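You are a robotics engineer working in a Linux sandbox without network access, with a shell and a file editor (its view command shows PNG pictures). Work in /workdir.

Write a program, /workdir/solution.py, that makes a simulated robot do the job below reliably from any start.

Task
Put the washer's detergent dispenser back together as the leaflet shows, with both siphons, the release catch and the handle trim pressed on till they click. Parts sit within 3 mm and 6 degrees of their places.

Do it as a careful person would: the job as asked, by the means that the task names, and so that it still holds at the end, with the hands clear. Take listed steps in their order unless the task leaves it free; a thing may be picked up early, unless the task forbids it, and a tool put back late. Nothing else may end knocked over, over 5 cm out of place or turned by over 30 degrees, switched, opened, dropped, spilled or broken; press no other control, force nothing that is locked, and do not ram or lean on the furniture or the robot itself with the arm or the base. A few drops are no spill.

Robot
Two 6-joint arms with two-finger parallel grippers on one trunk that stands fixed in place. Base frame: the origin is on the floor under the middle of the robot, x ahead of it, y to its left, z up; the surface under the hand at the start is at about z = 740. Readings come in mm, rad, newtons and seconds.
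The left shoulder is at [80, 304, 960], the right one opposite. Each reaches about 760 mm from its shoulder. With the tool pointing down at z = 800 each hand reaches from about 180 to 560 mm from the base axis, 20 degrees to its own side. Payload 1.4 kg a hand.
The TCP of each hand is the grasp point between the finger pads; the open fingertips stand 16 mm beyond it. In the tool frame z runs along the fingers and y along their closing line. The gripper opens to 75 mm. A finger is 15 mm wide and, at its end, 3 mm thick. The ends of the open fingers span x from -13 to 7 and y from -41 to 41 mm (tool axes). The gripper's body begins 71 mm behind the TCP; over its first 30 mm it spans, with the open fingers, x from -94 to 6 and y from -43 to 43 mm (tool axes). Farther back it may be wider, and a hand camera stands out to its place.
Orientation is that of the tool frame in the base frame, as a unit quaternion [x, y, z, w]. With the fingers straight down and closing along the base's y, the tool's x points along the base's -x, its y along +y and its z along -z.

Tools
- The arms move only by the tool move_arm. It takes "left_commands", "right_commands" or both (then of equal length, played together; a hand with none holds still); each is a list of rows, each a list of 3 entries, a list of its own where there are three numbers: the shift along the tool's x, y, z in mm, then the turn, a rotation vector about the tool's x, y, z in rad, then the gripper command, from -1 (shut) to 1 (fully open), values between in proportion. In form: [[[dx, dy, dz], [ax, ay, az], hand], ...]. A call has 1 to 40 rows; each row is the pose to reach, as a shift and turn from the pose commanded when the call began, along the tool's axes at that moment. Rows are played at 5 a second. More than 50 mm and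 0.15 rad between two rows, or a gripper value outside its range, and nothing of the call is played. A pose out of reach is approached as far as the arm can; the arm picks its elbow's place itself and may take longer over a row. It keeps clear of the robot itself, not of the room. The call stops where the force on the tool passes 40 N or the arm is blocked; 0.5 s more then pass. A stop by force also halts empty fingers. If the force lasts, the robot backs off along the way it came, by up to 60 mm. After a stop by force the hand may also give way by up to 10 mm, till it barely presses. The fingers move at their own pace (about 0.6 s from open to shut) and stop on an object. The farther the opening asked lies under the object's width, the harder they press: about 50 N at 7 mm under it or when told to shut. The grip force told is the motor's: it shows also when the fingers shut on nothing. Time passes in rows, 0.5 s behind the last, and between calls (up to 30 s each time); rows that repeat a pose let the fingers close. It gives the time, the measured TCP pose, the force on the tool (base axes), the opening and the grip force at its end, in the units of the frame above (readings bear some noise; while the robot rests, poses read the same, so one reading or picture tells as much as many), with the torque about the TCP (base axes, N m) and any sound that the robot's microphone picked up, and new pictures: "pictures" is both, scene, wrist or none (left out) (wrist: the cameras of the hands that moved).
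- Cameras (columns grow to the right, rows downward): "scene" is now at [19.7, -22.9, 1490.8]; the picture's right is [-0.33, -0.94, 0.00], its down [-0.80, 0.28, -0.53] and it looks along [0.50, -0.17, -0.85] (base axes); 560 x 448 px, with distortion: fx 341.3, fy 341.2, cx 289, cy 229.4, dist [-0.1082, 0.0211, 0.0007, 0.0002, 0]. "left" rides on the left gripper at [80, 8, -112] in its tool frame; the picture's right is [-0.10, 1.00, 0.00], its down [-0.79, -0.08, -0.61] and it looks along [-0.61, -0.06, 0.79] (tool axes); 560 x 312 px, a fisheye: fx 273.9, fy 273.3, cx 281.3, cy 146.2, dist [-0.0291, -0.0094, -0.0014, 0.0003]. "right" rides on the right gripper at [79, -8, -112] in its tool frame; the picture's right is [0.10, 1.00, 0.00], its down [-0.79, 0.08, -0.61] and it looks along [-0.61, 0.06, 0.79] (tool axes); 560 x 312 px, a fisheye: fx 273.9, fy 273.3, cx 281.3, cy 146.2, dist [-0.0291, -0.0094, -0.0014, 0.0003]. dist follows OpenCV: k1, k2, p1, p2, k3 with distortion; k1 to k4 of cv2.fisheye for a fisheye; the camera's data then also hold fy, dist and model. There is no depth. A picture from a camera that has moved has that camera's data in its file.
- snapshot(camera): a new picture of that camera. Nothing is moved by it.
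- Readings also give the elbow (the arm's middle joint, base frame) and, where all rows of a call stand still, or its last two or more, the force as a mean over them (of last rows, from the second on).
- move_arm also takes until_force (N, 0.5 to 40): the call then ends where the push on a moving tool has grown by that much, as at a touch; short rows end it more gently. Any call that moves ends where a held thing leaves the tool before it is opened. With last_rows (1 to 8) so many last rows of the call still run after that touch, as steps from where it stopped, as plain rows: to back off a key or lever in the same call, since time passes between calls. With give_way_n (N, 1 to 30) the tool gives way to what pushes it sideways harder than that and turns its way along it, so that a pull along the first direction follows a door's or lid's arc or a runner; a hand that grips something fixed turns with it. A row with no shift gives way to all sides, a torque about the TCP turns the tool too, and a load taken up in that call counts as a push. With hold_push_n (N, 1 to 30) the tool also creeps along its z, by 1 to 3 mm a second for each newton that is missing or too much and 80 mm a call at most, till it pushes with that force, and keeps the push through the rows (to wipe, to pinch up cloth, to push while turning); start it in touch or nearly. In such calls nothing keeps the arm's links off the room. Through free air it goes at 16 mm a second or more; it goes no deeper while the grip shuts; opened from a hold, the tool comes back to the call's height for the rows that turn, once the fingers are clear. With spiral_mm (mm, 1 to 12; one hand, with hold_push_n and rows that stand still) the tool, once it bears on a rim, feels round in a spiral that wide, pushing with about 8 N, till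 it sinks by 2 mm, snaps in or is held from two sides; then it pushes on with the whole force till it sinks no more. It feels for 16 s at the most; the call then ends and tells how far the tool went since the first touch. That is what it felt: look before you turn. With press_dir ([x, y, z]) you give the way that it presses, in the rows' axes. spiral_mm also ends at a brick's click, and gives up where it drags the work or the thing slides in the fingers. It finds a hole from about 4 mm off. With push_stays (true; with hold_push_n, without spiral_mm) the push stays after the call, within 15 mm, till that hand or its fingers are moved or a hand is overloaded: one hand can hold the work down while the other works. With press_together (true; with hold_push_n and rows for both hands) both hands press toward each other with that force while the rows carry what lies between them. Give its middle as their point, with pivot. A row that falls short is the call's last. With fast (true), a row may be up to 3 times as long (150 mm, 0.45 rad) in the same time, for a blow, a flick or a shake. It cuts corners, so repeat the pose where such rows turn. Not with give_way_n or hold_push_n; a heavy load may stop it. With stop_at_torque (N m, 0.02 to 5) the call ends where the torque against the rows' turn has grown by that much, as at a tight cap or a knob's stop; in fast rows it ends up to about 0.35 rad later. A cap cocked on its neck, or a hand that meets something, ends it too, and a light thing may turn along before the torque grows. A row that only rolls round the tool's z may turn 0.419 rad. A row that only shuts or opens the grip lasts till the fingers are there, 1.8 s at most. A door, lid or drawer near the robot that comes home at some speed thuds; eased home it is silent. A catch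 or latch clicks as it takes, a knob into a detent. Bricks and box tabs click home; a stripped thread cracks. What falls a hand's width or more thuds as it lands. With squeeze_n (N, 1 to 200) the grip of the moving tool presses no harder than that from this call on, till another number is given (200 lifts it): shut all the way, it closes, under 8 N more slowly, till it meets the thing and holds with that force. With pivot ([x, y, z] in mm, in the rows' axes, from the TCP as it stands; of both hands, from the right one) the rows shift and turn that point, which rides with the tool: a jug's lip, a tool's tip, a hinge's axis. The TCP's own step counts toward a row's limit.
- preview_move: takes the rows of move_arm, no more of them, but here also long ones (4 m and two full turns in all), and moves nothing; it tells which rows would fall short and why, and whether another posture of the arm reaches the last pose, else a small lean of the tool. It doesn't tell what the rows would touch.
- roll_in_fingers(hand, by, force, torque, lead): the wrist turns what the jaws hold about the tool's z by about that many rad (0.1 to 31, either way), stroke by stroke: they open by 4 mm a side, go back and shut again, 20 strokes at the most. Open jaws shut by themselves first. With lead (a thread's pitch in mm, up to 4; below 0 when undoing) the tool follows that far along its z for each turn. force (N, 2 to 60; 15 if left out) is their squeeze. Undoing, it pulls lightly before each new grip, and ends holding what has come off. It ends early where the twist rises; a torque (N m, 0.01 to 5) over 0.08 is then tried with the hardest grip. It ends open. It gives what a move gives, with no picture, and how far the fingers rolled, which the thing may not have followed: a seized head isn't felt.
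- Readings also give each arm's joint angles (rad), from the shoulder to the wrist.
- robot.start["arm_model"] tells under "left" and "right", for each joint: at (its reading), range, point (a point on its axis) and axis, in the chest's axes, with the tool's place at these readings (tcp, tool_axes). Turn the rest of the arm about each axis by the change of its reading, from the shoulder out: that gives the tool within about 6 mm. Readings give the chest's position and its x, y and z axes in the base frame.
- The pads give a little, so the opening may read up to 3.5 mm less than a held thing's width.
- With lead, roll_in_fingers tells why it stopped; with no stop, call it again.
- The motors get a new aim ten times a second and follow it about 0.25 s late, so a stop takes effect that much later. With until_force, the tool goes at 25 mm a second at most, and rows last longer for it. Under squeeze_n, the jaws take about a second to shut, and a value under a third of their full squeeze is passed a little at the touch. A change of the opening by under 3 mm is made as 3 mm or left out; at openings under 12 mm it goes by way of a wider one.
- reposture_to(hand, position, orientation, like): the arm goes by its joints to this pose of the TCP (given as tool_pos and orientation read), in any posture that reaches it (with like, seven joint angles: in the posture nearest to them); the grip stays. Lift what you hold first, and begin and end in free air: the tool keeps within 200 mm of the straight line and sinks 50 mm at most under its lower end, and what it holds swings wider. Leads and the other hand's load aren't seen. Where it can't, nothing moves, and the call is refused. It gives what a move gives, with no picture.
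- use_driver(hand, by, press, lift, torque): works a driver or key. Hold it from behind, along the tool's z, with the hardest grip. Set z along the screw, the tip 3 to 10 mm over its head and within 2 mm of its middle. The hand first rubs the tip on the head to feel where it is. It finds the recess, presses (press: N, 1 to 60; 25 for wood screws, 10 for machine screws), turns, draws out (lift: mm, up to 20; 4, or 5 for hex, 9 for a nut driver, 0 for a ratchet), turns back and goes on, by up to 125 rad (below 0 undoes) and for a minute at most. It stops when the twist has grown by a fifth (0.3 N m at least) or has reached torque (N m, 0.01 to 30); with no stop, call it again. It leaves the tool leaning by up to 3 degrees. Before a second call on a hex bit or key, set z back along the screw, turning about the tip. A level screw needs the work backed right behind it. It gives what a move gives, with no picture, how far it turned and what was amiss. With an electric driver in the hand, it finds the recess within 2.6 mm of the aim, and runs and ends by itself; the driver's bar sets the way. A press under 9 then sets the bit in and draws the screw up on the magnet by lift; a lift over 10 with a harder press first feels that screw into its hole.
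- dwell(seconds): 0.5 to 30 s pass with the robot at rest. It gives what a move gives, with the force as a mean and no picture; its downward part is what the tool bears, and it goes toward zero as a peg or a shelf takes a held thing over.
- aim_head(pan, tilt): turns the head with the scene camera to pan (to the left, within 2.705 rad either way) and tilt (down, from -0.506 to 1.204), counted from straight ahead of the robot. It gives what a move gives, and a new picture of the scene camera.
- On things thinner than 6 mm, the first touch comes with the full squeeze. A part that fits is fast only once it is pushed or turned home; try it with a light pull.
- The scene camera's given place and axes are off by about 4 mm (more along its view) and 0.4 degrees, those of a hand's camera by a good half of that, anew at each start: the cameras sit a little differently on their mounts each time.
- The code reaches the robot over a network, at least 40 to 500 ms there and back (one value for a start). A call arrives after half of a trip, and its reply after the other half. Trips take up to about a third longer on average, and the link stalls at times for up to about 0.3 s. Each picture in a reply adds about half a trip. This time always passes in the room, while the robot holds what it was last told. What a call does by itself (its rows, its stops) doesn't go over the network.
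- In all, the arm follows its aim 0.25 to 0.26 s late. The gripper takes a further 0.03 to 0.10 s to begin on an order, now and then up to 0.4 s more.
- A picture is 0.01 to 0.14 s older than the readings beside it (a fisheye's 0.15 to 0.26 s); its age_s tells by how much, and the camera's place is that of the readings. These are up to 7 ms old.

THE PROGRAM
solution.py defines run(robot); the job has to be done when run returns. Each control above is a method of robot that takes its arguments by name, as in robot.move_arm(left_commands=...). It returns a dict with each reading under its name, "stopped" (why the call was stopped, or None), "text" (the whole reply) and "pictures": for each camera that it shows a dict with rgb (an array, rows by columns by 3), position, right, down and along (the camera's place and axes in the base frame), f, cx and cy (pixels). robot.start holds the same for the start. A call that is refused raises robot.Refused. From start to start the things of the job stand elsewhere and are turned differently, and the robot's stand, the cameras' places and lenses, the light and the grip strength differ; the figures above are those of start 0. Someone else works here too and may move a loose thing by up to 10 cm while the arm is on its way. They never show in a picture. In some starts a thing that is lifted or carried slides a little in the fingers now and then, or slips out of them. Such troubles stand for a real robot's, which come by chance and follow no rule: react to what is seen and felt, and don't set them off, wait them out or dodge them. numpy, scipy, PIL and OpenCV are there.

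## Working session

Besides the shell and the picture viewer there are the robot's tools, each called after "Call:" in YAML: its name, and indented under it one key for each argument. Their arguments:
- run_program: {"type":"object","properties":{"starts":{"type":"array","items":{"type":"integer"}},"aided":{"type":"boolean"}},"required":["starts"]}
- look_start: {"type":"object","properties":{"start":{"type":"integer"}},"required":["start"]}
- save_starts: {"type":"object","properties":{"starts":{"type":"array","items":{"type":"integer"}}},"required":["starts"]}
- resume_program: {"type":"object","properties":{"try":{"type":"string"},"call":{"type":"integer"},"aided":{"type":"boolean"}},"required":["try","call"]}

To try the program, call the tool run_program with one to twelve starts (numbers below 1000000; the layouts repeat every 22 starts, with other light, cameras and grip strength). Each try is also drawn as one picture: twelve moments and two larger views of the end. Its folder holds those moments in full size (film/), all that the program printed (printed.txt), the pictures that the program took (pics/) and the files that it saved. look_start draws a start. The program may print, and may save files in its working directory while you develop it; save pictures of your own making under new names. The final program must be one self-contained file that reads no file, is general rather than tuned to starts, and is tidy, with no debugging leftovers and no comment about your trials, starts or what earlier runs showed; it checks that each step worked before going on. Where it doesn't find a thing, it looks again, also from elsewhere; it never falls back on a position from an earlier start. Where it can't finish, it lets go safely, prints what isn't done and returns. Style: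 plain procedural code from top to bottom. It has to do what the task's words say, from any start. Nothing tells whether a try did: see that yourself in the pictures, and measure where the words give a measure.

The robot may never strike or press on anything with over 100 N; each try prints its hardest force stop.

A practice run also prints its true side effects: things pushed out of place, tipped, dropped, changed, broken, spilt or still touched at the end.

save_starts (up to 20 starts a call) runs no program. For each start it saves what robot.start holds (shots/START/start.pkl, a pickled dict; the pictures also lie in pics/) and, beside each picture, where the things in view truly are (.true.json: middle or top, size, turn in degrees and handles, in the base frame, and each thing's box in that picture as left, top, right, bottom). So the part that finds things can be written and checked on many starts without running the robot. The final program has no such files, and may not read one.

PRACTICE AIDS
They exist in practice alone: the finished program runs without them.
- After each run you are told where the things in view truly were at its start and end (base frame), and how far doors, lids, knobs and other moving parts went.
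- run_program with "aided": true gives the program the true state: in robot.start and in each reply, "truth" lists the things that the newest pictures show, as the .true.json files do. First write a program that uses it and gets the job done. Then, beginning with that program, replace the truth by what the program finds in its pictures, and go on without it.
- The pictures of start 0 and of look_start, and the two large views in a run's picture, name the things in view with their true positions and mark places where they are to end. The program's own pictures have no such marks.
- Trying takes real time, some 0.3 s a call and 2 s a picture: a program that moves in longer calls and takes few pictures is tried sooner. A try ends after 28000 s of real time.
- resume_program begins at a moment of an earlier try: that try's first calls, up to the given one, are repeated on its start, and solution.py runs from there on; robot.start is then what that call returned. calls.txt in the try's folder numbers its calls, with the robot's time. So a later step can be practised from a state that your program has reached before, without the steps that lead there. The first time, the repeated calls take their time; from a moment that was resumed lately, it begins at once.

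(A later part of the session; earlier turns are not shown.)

View /workdir/tmp/v.png

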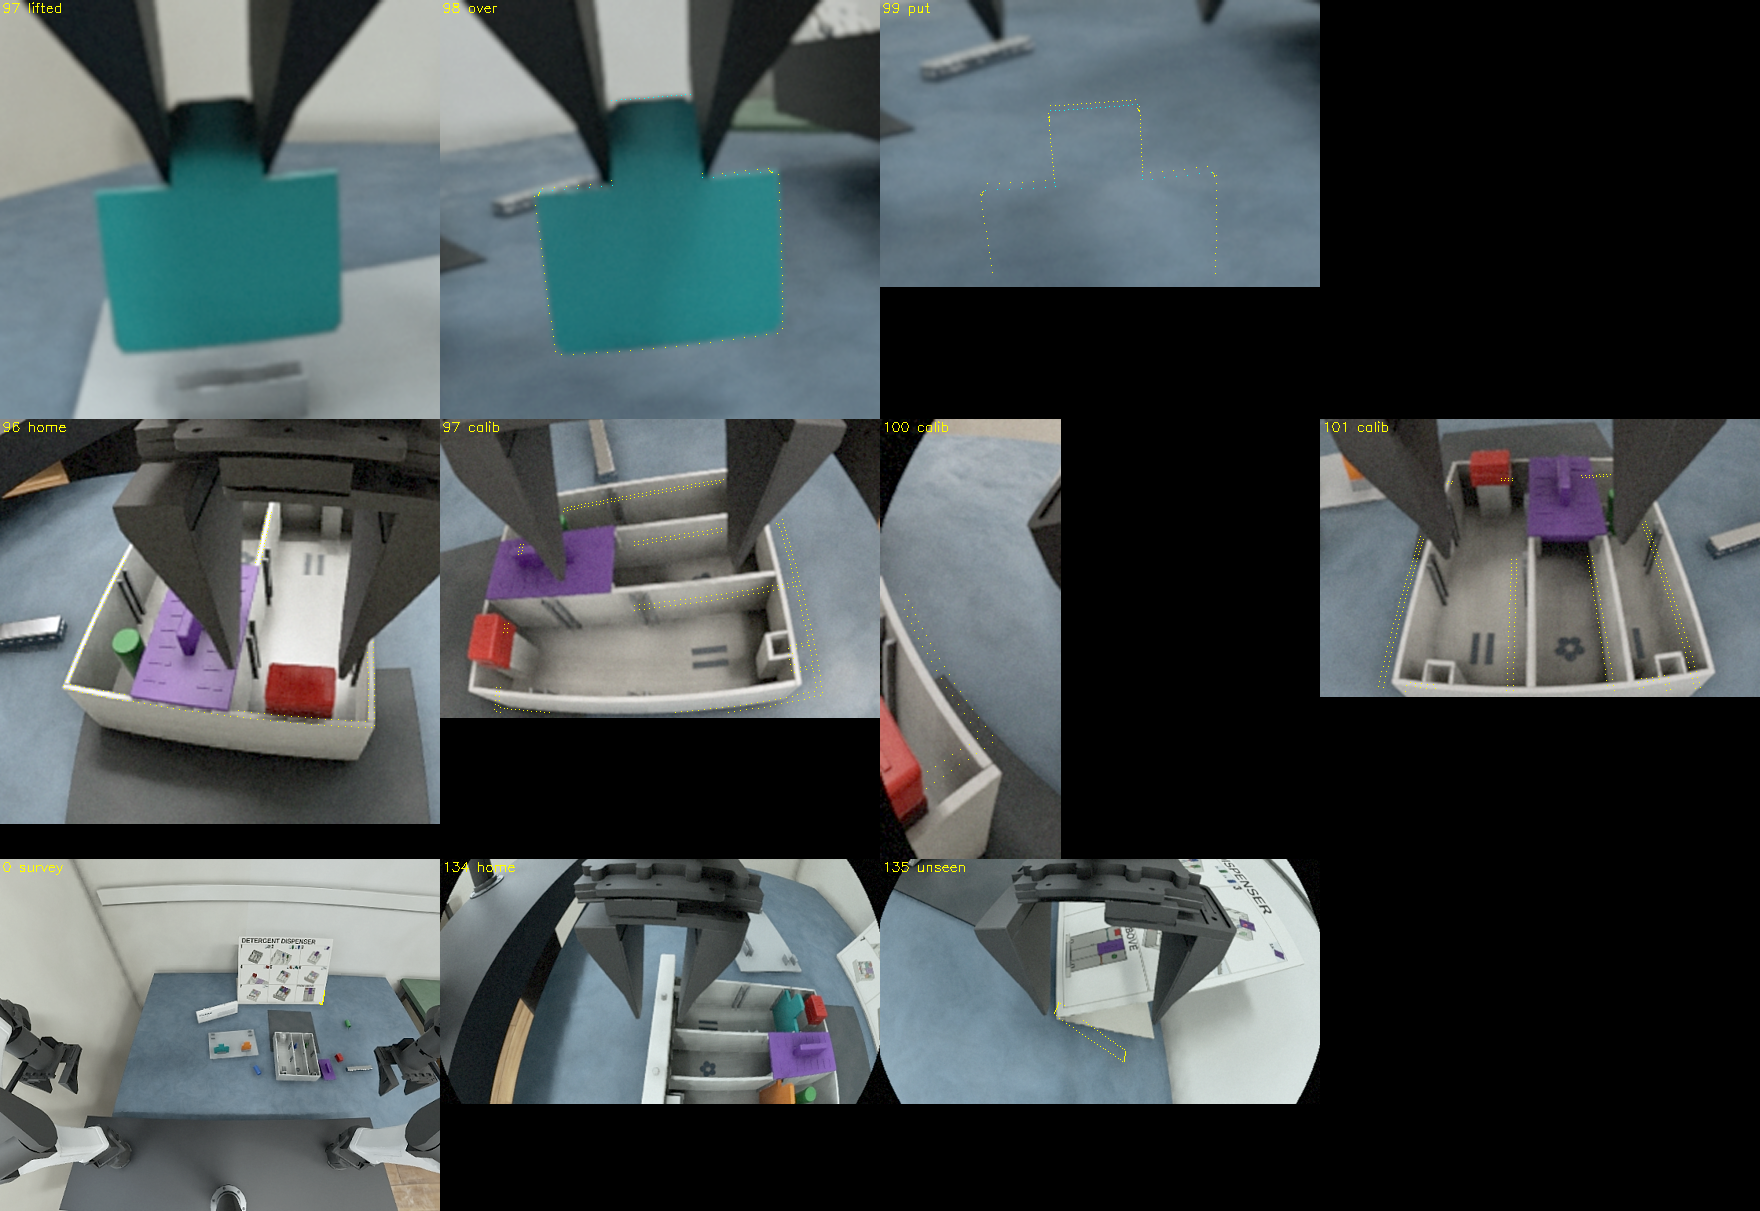

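```bash
cd /workdir && cl(){ grep -a -v '^\.\.\.' runs/027_start$1/printed.txt | cut -c1-150; }; cl 211 | grep -B12 -A1 -m1 "pop"; cl 199 | grep -B14 -A1 "pop"; cl 213 | grep -B9 -A1 "pop"; echo; for s in 198 199 200 202 203 204 206 211 213 215 216; do cl $s | grep -a -E "press.*True" | sed 's/.*\] \[/[/; s/True//' | tr -d '\n'; echo; done
```

```text
#55   ins 0.99 0.83 [ 0.5 -0.7 33.1] [0.1 0.2 0. ] hand 16.6 [-0.1  0.1 -0.7][-0.  0. -0.]
#56   tap [0. 0.] [-0.6 -0.3 15.9] level 25.5
  ins 0.97 0.56 [-1.2  0.3  2.5] [-0.2 -0.1  0. ] hand 16.6 [-0.2  0.  -0.7][ 0.  -0.1 -0. ]
#57   press 5 [-1.4  0.2  4.9] [ 0.4 -0.9 -0.2] False
  press 8 [ 0.2 -0.4  6.1] [-2.2  1.9 -1.1] False
  press 10 [-0.7 -0.2  9.1] [-2.8 -0.3 -2. ] False
  press 12 [ 0.6 -0.6 10.7] [-2.3  1.5 -2.7] False
  press 15 [ 2.9  1.7 12.9] [-4.5  0.8 -3.8] False
  press 18 [-0.8  0.1 15.3] [-1.7 -1.1 -4.4] False
  press 20 [-0.3  0.1 18. ] [-3.4  1.1 -5.5] False
   >> heard: snap [ 2.5  1.8 20.7] t=469
  press 22 [ 2.5  1.8 20.7] [-6.3 -1.1 -8. ] True
   >> heard: pop [-2.  -1.4  4.9] t=472
  home? blue siphon 0.84 [1.4 0.1 0.1][-0. -0. -0.]
  lifted 1.00 16.7 [-0.6 -0.  -1.6][-0.   0.4  0. ]
#75   ins 0.97 0.80 [ 2.4 -7.5 57. ] [0.4 1.1 0.1] hand 16.7 [-0.2  0.2 -0.4][-0.2 -0.1  0. ]
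#76   ins 0.97 0.78 [ 0.3  0.1 32.5] [ 0.1  0.3 -0.2] hand 16.7 [-0.1  0.2 -0.2][-0.1 -0.   0. ]
#77   tap [0. 0.] [ 0.1 -0.1 16.2] level 25.5
  ins 0.96 0.48 [-0.8  0.4  3.4] [ 0.2  0.3 -0.1] hand 16.7 [-0.1 -0.  -0.4][ 0. -0. -0.]
#78   press 5 [-1.   0.4  3.5] [ 1.8  2.1 -0.7] False
  press 8 [ 1.2 -1.4  6.8] [-0.9  4.1 -2.1] False
  press 10 [1.2 0.7 8.3] [-0.6  1.1 -2.5] False
  press 12 [ 0.4 -1.8 11.4] [ 0.9  3.4 -3.2] False
  press 15 [ 2.9 -2.3 14.1] [-0.5  2.3 -4. ] False
  press 18 [-2.3  2.  14.7] [ 0.5  1.9 -3.9] False
  press 20 [ 1.7 -1.3 17.2] [-1.5  3.8 -5.8] False
   >> heard: snap [-0.8 -1.3 19.6] t=612
  press 22 [-0.8 -1.3 19.6] [-1.9  1.2 -6.3] True
   >> heard: pop [-2.6  0.8  5.4] t=614
  home? green siphon 0.69 [-0.2  1.1  0.2][-0.  0. -0.]
#76   press 5 [-1.5 -0.1  4.5] [ 0.3 -0.4  0.1] False
  press 8 [-0.1 -1.1  6.5] [-3.2  0.6 -1.5] False
  press 10 [2.  1.8 9.8] [-3.9 -2.3 -2.6] False
  press 12 [-0.8  0.1 10.5] [-2.2 -0.9 -2.5] False
  press 15 [ 2.1  1.3 12.5] [-5.4 -0.8 -3. ] False
  press 18 [ 1.1  1.  15.8] [-3.1 -1.9 -3. ] False
  press 20 [-0.1 -0.4 16.2] [-4.6  0.3 -3.1] False
   >> heard: snap [ 1.7  1.8 18.8] t=519
  press 22 [ 1.7  1.8 18.8] [-6.7 -3.4 -5.2] True
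   >> heard: pop [-1.9 -2.5  7.6] t=522
  home? green siphon 0.84 [0.4 0.6 0.1][-0. -0. -0.]

[-1.6  1.8 -5.2] [-4.5 -0.8 -6. ] [-3.7 -0.6 -3.9] 
[-0.7  3.  -7.6] [-1.9  1.2 -6.3] [-2.  -2.4 -3.6] [ 0.3  4.1 -3.2] 
[-4.6  0.2 -5.6] [-1.5 -0.1 -2.3] [-0.9 -0.4 -4.6] 
[-0.5 -3.1 -4.2] [-3.  -1.8 -3.2] [-3.2 -1.3 -2.7] [-1.5 -4.2 -3. ] 
[-3.1  3.4 -8.2] [-2.8 -2.3 -3.3] [-2.8  0.2 -4.1] 
[-1.1 -1.1 -3.3] [-2.  -0.9 -4.4] [-1.7 -1.3 -2.7] [ 1.8 -3.3 -3.3] 
[-2.5 -1.2 -2.6] [-3.  -3.  -2.7] [-4.9 -4.7 -4.3] [-0.6 -2.9 -2.1] 
[-6.3 -1.1 -8. ] [-3.7  1.2 -4.6] [-4.4  3.3 -3.7] [ 0.6  3.8 -3.4] 
[-1.4 -4.  -4.2] [-6.7 -3.4 -5.2] 
[ 0.6  0.6 -2. ] [-4.6 -0.5 -3.3] [-2.1 -1.5 -3.3] [-3.8  5.7 -5.5] 
[-4.3  2.4 -3.8] [-7.4 -0.4 -4.4] [-3.3 -1.7 -5.5] 
```

```bash
cd /workdir; ls; wc -l src/*.py; ls dev tmp | head -150
```

```text
dev
pics
runs
shots
solution.py
src
start0
tmp
  121 src/p1_geometry.py
  145 src/p2_shapes.py
  250 src/p3_vision.py
  116 src/p4_moves.py
  154 src/p5_looking.py
  129 src/p6_room.py
  281 src/p7_planning.py
  503 src/p8_skills.py
   87 src/p9_run.py
 1786 total
dev:
base.py
build.sh
crop.py
e1.py
e2.py
e3.py
e4.py
e5.py
ed.py
eng0.py
layouts.py
log.py
mont.py
off.py
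r1.py
resume.py
sum.py
view.py
vis0.py
x0.py
x1.py
x2.py
x3.py
x4.py
x5.py
y1.py
y2.py
y3.py

tmp:
a.png
b.png
c1.py
c2.py
f1.py
f2.py
f3.py
f4.py
f5.py
f6.py
fit_011_start12.pkl
fit_011_start2.pkl
g1.py
g10.py
g2.py
g3.py
g4.py
g5.py
g6.py
g7.py
g8.py
g9.py
k.py
k2.py
keep.pkl
layouts.png
layouts_.py
m0.png
m1.png
m1.py
m2.png
m2.py
m3.png
mk_layouts.py
o.txt
o1.txt
o2.txt
p1.py
pa.txt
pb.txt
plans.txt
poses1.pkl
poses2.pkl
pv.py
room0.pkl
room1.pkl
room10.pkl
room11.pkl
room12.pkl
room13.pkl
room14.pkl
room15.pkl
room16.pkl
room17.pkl
room18.pkl
room19.pkl
room2.pkl
room20.pkl
room21.pkl
room3.pkl
room4.pkl
room5.pkl
room6.pkl
room7.pkl
room8.pkl
room9.pkl
s1.py
s1_100.png
s1_109.png
s2.py
src_v1
src_v2
src_v3
state.py
t1.py
t2.py
t3.py
t4.py
t5.py
t6.py
t7.py
v.png
v2.png
```

```bash
cd /workdir; cat src/p1*.py src/p2*.py
```

```text
"""Puts the washer's detergent dispenser together in the order of its leaflet.

Lengths are in mm, poses are 4x4 matrices. Every part has its origin in the middle of its
underside, with x to the right, y to the rear and z up as it sits in the dispenser.
"""
import cv2
import numpy as np
from scipy.linalg import block_diag
from scipy.spatial import ConvexHull
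from scipy.spatial.transform import Rotation

TABLE_Z = 740.0
X, Y, Z = np.eye(3)
DEG = np.pi / 180
HALF_TURN = np.diag([-1.0, -1.0, 1.0, 1.0])


# ---------------------------------------------------------------- poses

def turn(vector):
    return Rotation.from_rotvec(vector).as_matrix()


def pose(place=(0, 0, 0), axes=np.eye(3)):
    place, axes = np.asarray(place, float), np.asarray(axes, float)
    T = np.zeros(np.broadcast_shapes(place.shape[:-1], axes.shape[:-2]) + (4, 4))
    T[..., :3, :3], T[..., :3, 3], T[..., 3, 3] = axes, place, 1
    return T


def inv(T):
    return np.linalg.inv(T)


def apply(T, points):
    return np.asarray(points, float) @ np.swapaxes(T[..., :3, :3], -1, -2) + (T[:3, 3] if T.ndim == 2 else T[..., None, :3, 3])


def unit(v):
    return v / (np.linalg.norm(v, axis=-1, keepdims=True) + 1e-12)


def to_pose(step):
    return pose(step[:3], turn(step[3:]))


def to_step(T):
    return np.r_[T[:3, 3], Rotation.from_matrix(T[:3, :3]).as_rotvec()]


def shifted(T, by):
    return pose(by) @ T


def turned(T, vector, about):
    R = turn(vector)
    return pose(about - R @ about, R) @ T


def angle_between(a, b):
    return np.arccos(np.clip(np.sum(unit(a) * unit(b), -1), -1, 1))


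def aligning(a, b):
    """The smallest turn that takes direction a to direction b."""
    return unit(np.cross(a, b)) * angle_between(a, b)


# ---------------------------------------------------------------- the arms

SIDE = {'left': 1.0, 'right': -1.0}
OTHER = {'left': 'right', 'right': 'left'}
DOWN = np.diag([-1.0, 1.0, -1.0])
JOINT_LOW = np.array([-2.58, -1.535, 0.035, -1.535, 0.035, -2.059])
JOINT_HIGH = np.array([3.01, 2.059, 3.054, 1.535, 3.106, 2.059])
JOINT_STIFFNESS = np.array([80, 105, 48, 9, 9, 9]) * 1e3  # N mm per rad
UPPER_ARM, FOREARM, FOREARM_RISE, WRIST_LINK, SHOULDER_OUT = 264.0, 245.0, 60.0, 74.0, 20.0
WRIST_IN_TOOL = np.array([-44.0, 0.0, -166.3])


def arm_base(hand):
    return np.array([60.0, 300.0 * SIDE[hand], 960.0])


def joints_for(hand, T):
    """Joint angles for tool poses, and how much room is left to the nearest limit (below 0: out of reach)."""
    s, R = SIDE[hand], T[..., :3, :3]
    wrist = T[..., :3, 3] + R @ WRIST_IN_TOOL - arm_base(hand)
    swing = np.arctan2(wrist[..., 1], wrist[..., 0])
    cos, sin, along = np.cos(swing), np.sin(swing), R[..., 2]
    lean = np.arctan2(along[..., 0] * cos + along[..., 1] * sin, -along[..., 2])
    aside = np.arcsin(np.clip(along[..., 1] * cos - along[..., 0] * sin, -1, 1))
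    out = np.hypot(wrist[..., 0], wrist[..., 1]) - SHOULDER_OUT - WRIST_LINK * np.sin(lean)
    up = wrist[..., 2] + WRIST_LINK * np.cos(lean)
    a, b, span = UPPER_ARM, np.hypot(FOREARM, FOREARM_RISE), np.hypot(out, up)
    bend = np.arccos(np.clip((span ** 2 - a * a - b * b) / (2 * a * b), -1, 0.99))
    shoulder = np.arctan2(out, up) - np.arctan2(b * np.sin(bend), a + b * np.cos(bend))
    elbow = bend + np.arctan2(FOREARM_RISE, FOREARM)
    level = -np.stack([np.cos(lean) * cos, np.cos(lean) * sin, np.sin(lean)], -1)
    roll = np.arctan2(np.sum(np.cross(level, R[..., 0]) * along, -1), np.sum(level * R[..., 0], -1))
    q = np.stack([-s * swing, shoulder, elbow, np.pi - lean - shoulder - elbow, np.pi / 2 + s * aside, -s * roll], -1)
    return q, np.minimum(np.minimum(q - JOINT_LOW, JOINT_HIGH - q).min(-1), (a + b - span) / 100)


def arm_points(hand, q):
    """Shoulder, elbow and the two wrist points, with the tool's axes."""
    s = SIDE[hand]
    swing, fore, lean = -s * q[0], q[1] + q[2], np.pi - q[1] - q[2] - q[3]
    out = np.cumsum([SHOULDER_OUT, UPPER_ARM * np.sin(q[1]), FOREARM * np.sin(fore) - FOREARM_RISE * np.cos(fore),
                     WRIST_LINK * np.sin(lean)])
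    up = np.cumsum([0, UPPER_ARM * np.cos(q[1]), FOREARM * np.cos(fore) + FOREARM_RISE * np.sin(fore),
                    -WRIST_LINK * np.cos(lean)])
    points = arm_base(hand) + np.stack([out * np.cos(swing), out * np.sin(swing), up], 1)
    return points, turn(Z * swing) @ turn(-Y * lean) @ turn(X * s * (q[4] - np.pi / 2)) @ DOWN @ turn(-Z * s * q[5])


def tool_for(hand, q):
    points, R = arm_points(hand, q)
    return pose(points[-1] - R @ WRIST_IN_TOOL, R)


# ---------------------------------------------------------------- shapes

def within(boxes, points):
    return ((points[:, None] > boxes[:, 0::2]) & (points[:, None] < boxes[:, 1::2])).all(-1).any(-1)


def skin(box, spacing):
    """Points all over the surface of a box."""
    ticks = [np.linspace(low, high, int((high - low) / spacing) + 2) for low, high in np.reshape(box, (3, 2))]
    faces = [np.meshgrid(*[t[[0, -1]] if i == k else t for i, t in enumerate(ticks)]) for k in range(3)]
    return np.unique(np.concatenate([np.stack(face, -1).reshape(-1, 3) for face in faces]), axis=0)


def solid(boxes=(), cylinders=(), spacing=2.0, most=99):
    """A shape of boxes (x, x, y, y, z, z) and upright cylinders (x, y, radius, z, z).

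    Its edges are sampled as rows of point, direction and the normals of the two faces that meet there.
    """
    boxes, cylinders = np.array(boxes, float).reshape(-1, 6), np.array(cylinders, float).reshape(-1, 5)
    edges, axes = [], np.eye(3)
    for box in boxes:
        for k in range(3):
            u, v, length = (k + 1) % 3, (k + 2) % 3, box[2 * k + 1] - box[2 * k]
            count = np.clip(int(length / spacing), 3, most) if length > 3.5 else 0
            for t in box[2 * k] + length * (np.arange(count) + 0.5) / max(count, 1):
                for i, j in np.ndindex(2, 2):
                    point = axes[k] * t + axes[u] * box[2 * u + i] + axes[v] * box[2 * v + j]
                    edges.append([point, axes[k], axes[u] * (2 * i - 1), axes[v] * (2 * j - 1)])
    for x, y, radius, low, high in cylinders:
        for a in np.linspace(0, 2 * np.pi, int(2 * np.pi * radius / spacing), endpoint=False):
            out = np.array([np.cos(a), np.sin(a), 0])
            edges += [[out * radius + (x, y, z), np.cross(Z, out), out, Z * up] for z, up in ((low, -1), (high, 1))]
    edges = np.array(edges)
    cores = np.array([[x - r * 0.7, x + r * 0.7, y - r * 0.7, y + r * 0.7, low, high] for x, y, r, low, high in cylinders])
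    hulls = np.array([[x - r, x + r, y - r, y + r, low, high] for x, y, r, low, high in cylinders])
    opaque, bulk = np.vstack([boxes, cores.reshape(-1, 6)]), np.vstack([boxes, hulls.reshape(-1, 6)])
    point, a, b = edges[:, 0], edges[:, 2] * 0.15, edges[:, 3] * 0.15
    buried = within(opaque, point + a + b) | within(opaque, point + a - b) | within(opaque, point - a + b)
    corners = np.concatenate([skin(box, 1e3) for box in bulk])
    return {'edges': edges[~buried], 'cylinders': cylinders, 'opaque': opaque, 'bulk': bulk, 'spacing': spacing,
            'corners': corners, 'skin': np.concatenate([skin(box, 1.4) for box in bulk]),
            'middle': (corners.min(0) + corners.max(0)) / 2, 'size': np.ptp(corners, axis=0)}


def dispenser_boxes():
    boxes = [(-78, 78, -95, -92, 0, 50), (-78, 78, 92, 95, 0, 50), (-78, 78, -95, 95, 0, 3), (-56.25, -32.25, 73, 92, 0, 40)]
    boxes += [(x - 1.5, x + 1.5, -95, 95, 0, 50) for x in (-76.5, -12, 34, 76.5)]
    for x in (-55, 55):
        boxes += [(x - 7.5, x - 5.5, -93, -80, 0, 50), (x + 5.5, x + 7.5, -93, -80, 0, 50), (x - 7.5, x + 7.5, -82, -80, 0, 50)]
    return boxes


def plate_boxes(width):
    return [(-width / 2, width / 2, -2, 2, 0, 44.5), (-11, 11, -2, 2, 43, 65)]


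def rest_boxes():
    walls = [(x - 19, x + 19, y - 1.5, y + 1.5, 5, 20) for x in (-50, 50) for y in (-49, -41)]
    return [(-100, 100, -65, 65, 0, 6)] + walls + [(x - 8, x + 8, y - 1.5, y + 1.5, 5, 20) for x in (-75, 75) for y in (28, 52)]


def panel_boxes():
    hooks = [box for x in (-55, 55) for box in ((x - 4, x + 4, 7, 21, 50, 56.5), (x - 4, x + 4, 13, 21, 26.5, 51))]
    return [(-95, 95, -8, 8, 0, 66)] + hooks


# A finger in the tool's frame: rows of z, the x of its back and its thickness. Its front is at x = 7.
FINGER = np.array([(16, -4, 2), (12.4, -7.6, 2.3), (4.4, -15, 3.8), (-3.6, -20.7, 5.2), (-13.6, -27, 7.1), (-25.6, -34.7, 12.2),
                   (-38, -56, 20), (-50, -98, 28), (-68, -98, 31)])
PALM = np.array([(-98, 8, -50, 50, -100, -64), (-76, -12, -32, 32, -200, -100)], float)


def finger_corners(opening, sign, rows):
    return np.array([(x, sign * (opening / 2 + out), z) for z, back, thick in rows for x in (back, 7.2) for out in (0, thick)])


def open_fingers():
    """The edges by which the hand's camera sees the outline of its open fingers."""
    edges = []
    for sign in (-1, 1):
        for (z0, back0, thick0), (z1, back1, thick1) in zip(FINGER[1:5], FINGER[2:6]):
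            inner = np.array([(back0, sign * 37.5, z0), (back1, sign * 37.5, z1)]), -sign * Y, unit(-X + 0.8 * Z)
            outer = np.array([(7.2, sign * (37.5 + thick0), z0), (7.2, sign * (37.5 + thick1), z1)]), X, sign * Y
            for ends, a, b in (inner, outer):
                edges += [[point, unit(ends[1] - ends[0]), a, b] for point in np.linspace(*ends, 9, endpoint=False)]
    return {'edges': np.array(edges), 'cylinders': [], 'opaque': np.zeros((0, 6)), 'middle': np.zeros(3), 'size': 1e3}


POSTS = [(11, 52, 4.5, 3, 35), (55.25, 56, 4.5, 3, 35)]
SHAPE = {
    'dispenser': solid(dispenser_boxes(), POSTS, 3.0),
    'blue siphon': solid((), [(0, 0, 9, 0, 35)], 1.5),
    'green siphon': solid((), [(0, 0, 9, 0, 35)], 1.5),
    'softener cover': solid([(-24.5, 24.5, -45, 45, 6, 9), (-20.5, 20.5, -42, 42, 0, 7), (-3, 3, -20, 20, 8, 26)]),
    'release catch': solid([(-15, 15, -9.5, 9.5, 0, 22)], (), 1.5),
    'gel flap': solid(plate_boxes(60), (), 1.0, 20),
    'bleach baffle': solid(plate_boxes(38), (), 1.0, 20),
    'front panel': solid(panel_boxes(), [(x, 0, 2.5, 65, 73) for x in (-35, 35)], 1.5, 20),
    'handle trim': solid([(-55, 55, -8, 8, 0, 14)], (), 1.2, 24),
    'rest': solid(rest_boxes(), (), 4.0),
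    'leaflet': solid([(-210, 210, 0, 4, 0, 297)], (), 8.0),
    'fingers': open_fingers(),
}
# The ways a thing can rest: the direction in its own frame that then points up, first as it is usually found.
RESTS = {'dispenser': [Z], 'rest': [Z], 'leaflet': [(0, -0.5, 0.866)], 'blue siphon': [X, Z], 'green siphon': [X, Z],
         'softener cover': [Z, (0.62, 0, -0.785)], 'release catch': [Z, X, Y], 'gel flap': [Z, Y], 'bleach baffle': [Z, Y],
         'front panel': [Z, Y, (0, -0.9, 0.44)], 'handle trim': [Z]}
SIPHONS, PLATES = ('blue siphon', 'green siphon'), ('gel flap', 'bleach baffle')
ROUNDING = {'release catch': 1.5, 'blue siphon': 1.5, 'green siphon': 1.5, 'gel flap': 3.0, 'bleach baffle': 3.0}
HUES = {'blue siphon': (95, 155), 'gel flap': (160, 197), 'green siphon': (198, 250), 'bleach baffle': (270, 328),
        'release catch': (335, 385), 'softener cover': (35, 88)}

# The parts in the leaflet's order: their seat in the dispenser, how far above it they meet their guide,
# and how far off in x and y they still slip into that guide.
PARTS = {
    'blue siphon': ((11, 52, 7.5), 27.5, (1.1, 1.1)),
    'green siphon': ((55.25, 56, 7.5), 27.5, (1.1, 1.1)),
    'softener cover': ((11, 49, 44), 6, (1.3, 1.5)),
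    'release catch': ((-44.25, 81.3, 40), 9, (1.0, 1.0)),
    'gel flap': ((-44.25, 45, 3), 47, (2.0, 1.0)),
    'bleach baffle': ((55.25, 12, 3), 47, (2.0, 1.0)),
    'front panel': ((0, -103.6, 1.5), 22, (1.5, 1.1)),
    'handle trim': ((0, -103.8, 67.5), 7, (1.0, 0.9)),
}
CLICKING = SIPHONS + ('release catch', 'handle trim')
# Where the fingers can hold a thing: the point between their pads, their closing line, the width there, and a cost.
SIPHON_HOLDS = [((0, 0, z), (np.cos(a), np.sin(a), 0), 18, 0) for z in (31, 22) for a in np.arange(6) * np.pi / 6]
PLATE_HOLDS = [((0, 0, 57), Y, 4, 0), ((0, 0, 56), X, 22, 0.6), ((0, 0, 60), X, 22, 1.0)]
HOLDS = {
    'dispenser': [((-12, y, 39), X, 4, (y / 50) ** 2) for y in (-70, -50, -25, 24, 68)],
    'blue siphon': SIPHON_HOLDS,
    'green siphon': SIPHON_HOLDS,
    'softener cover': [((0, y, 20), X, 6, abs(y) / 40) for y in (-12, 0, 12)] + [((0, 0, 20), Y, 40, 0.4)],
    'release catch': [((0, 0, z), axis, width, 0) for z in (17, 11) for axis, width in ((X, 30), (Y, 19))],
    'gel flap': PLATE_HOLDS,
    'bleach baffle': PLATE_HOLDS,
    'front panel': [((x, 0, z), Y, 16, (x / 60) ** 2) for x in (-80, -20, 0, 20, 80) for z in (60, 50)],
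    'handle trim': [((x, 0, 9), Y, 16, (x / 35) ** 2) for x in (-40, -20, 0, 20, 40)],
}
# By how many degrees the fingers may meet a loose thing askew: about the vertical, and about the thing's length.
SKEWS = {'softener cover': ((-30, -15, 0, 15, 30), (0,)), 'release catch': ((-20, -10, 0, 10, 20), (0,)),
         'front panel': ((-10, 0, 10), (-30, -20, -10, 0, 10, 20, 30)), 'handle trim': ((-40, -25, -12, 0, 12, 25, 40), (-10, 0, 10)),
         'blue siphon': ((-30, -15, 0, 15, 30), (0,)), 'green siphon': ((-30, -15, 0, 15, 30), (0,))}
```

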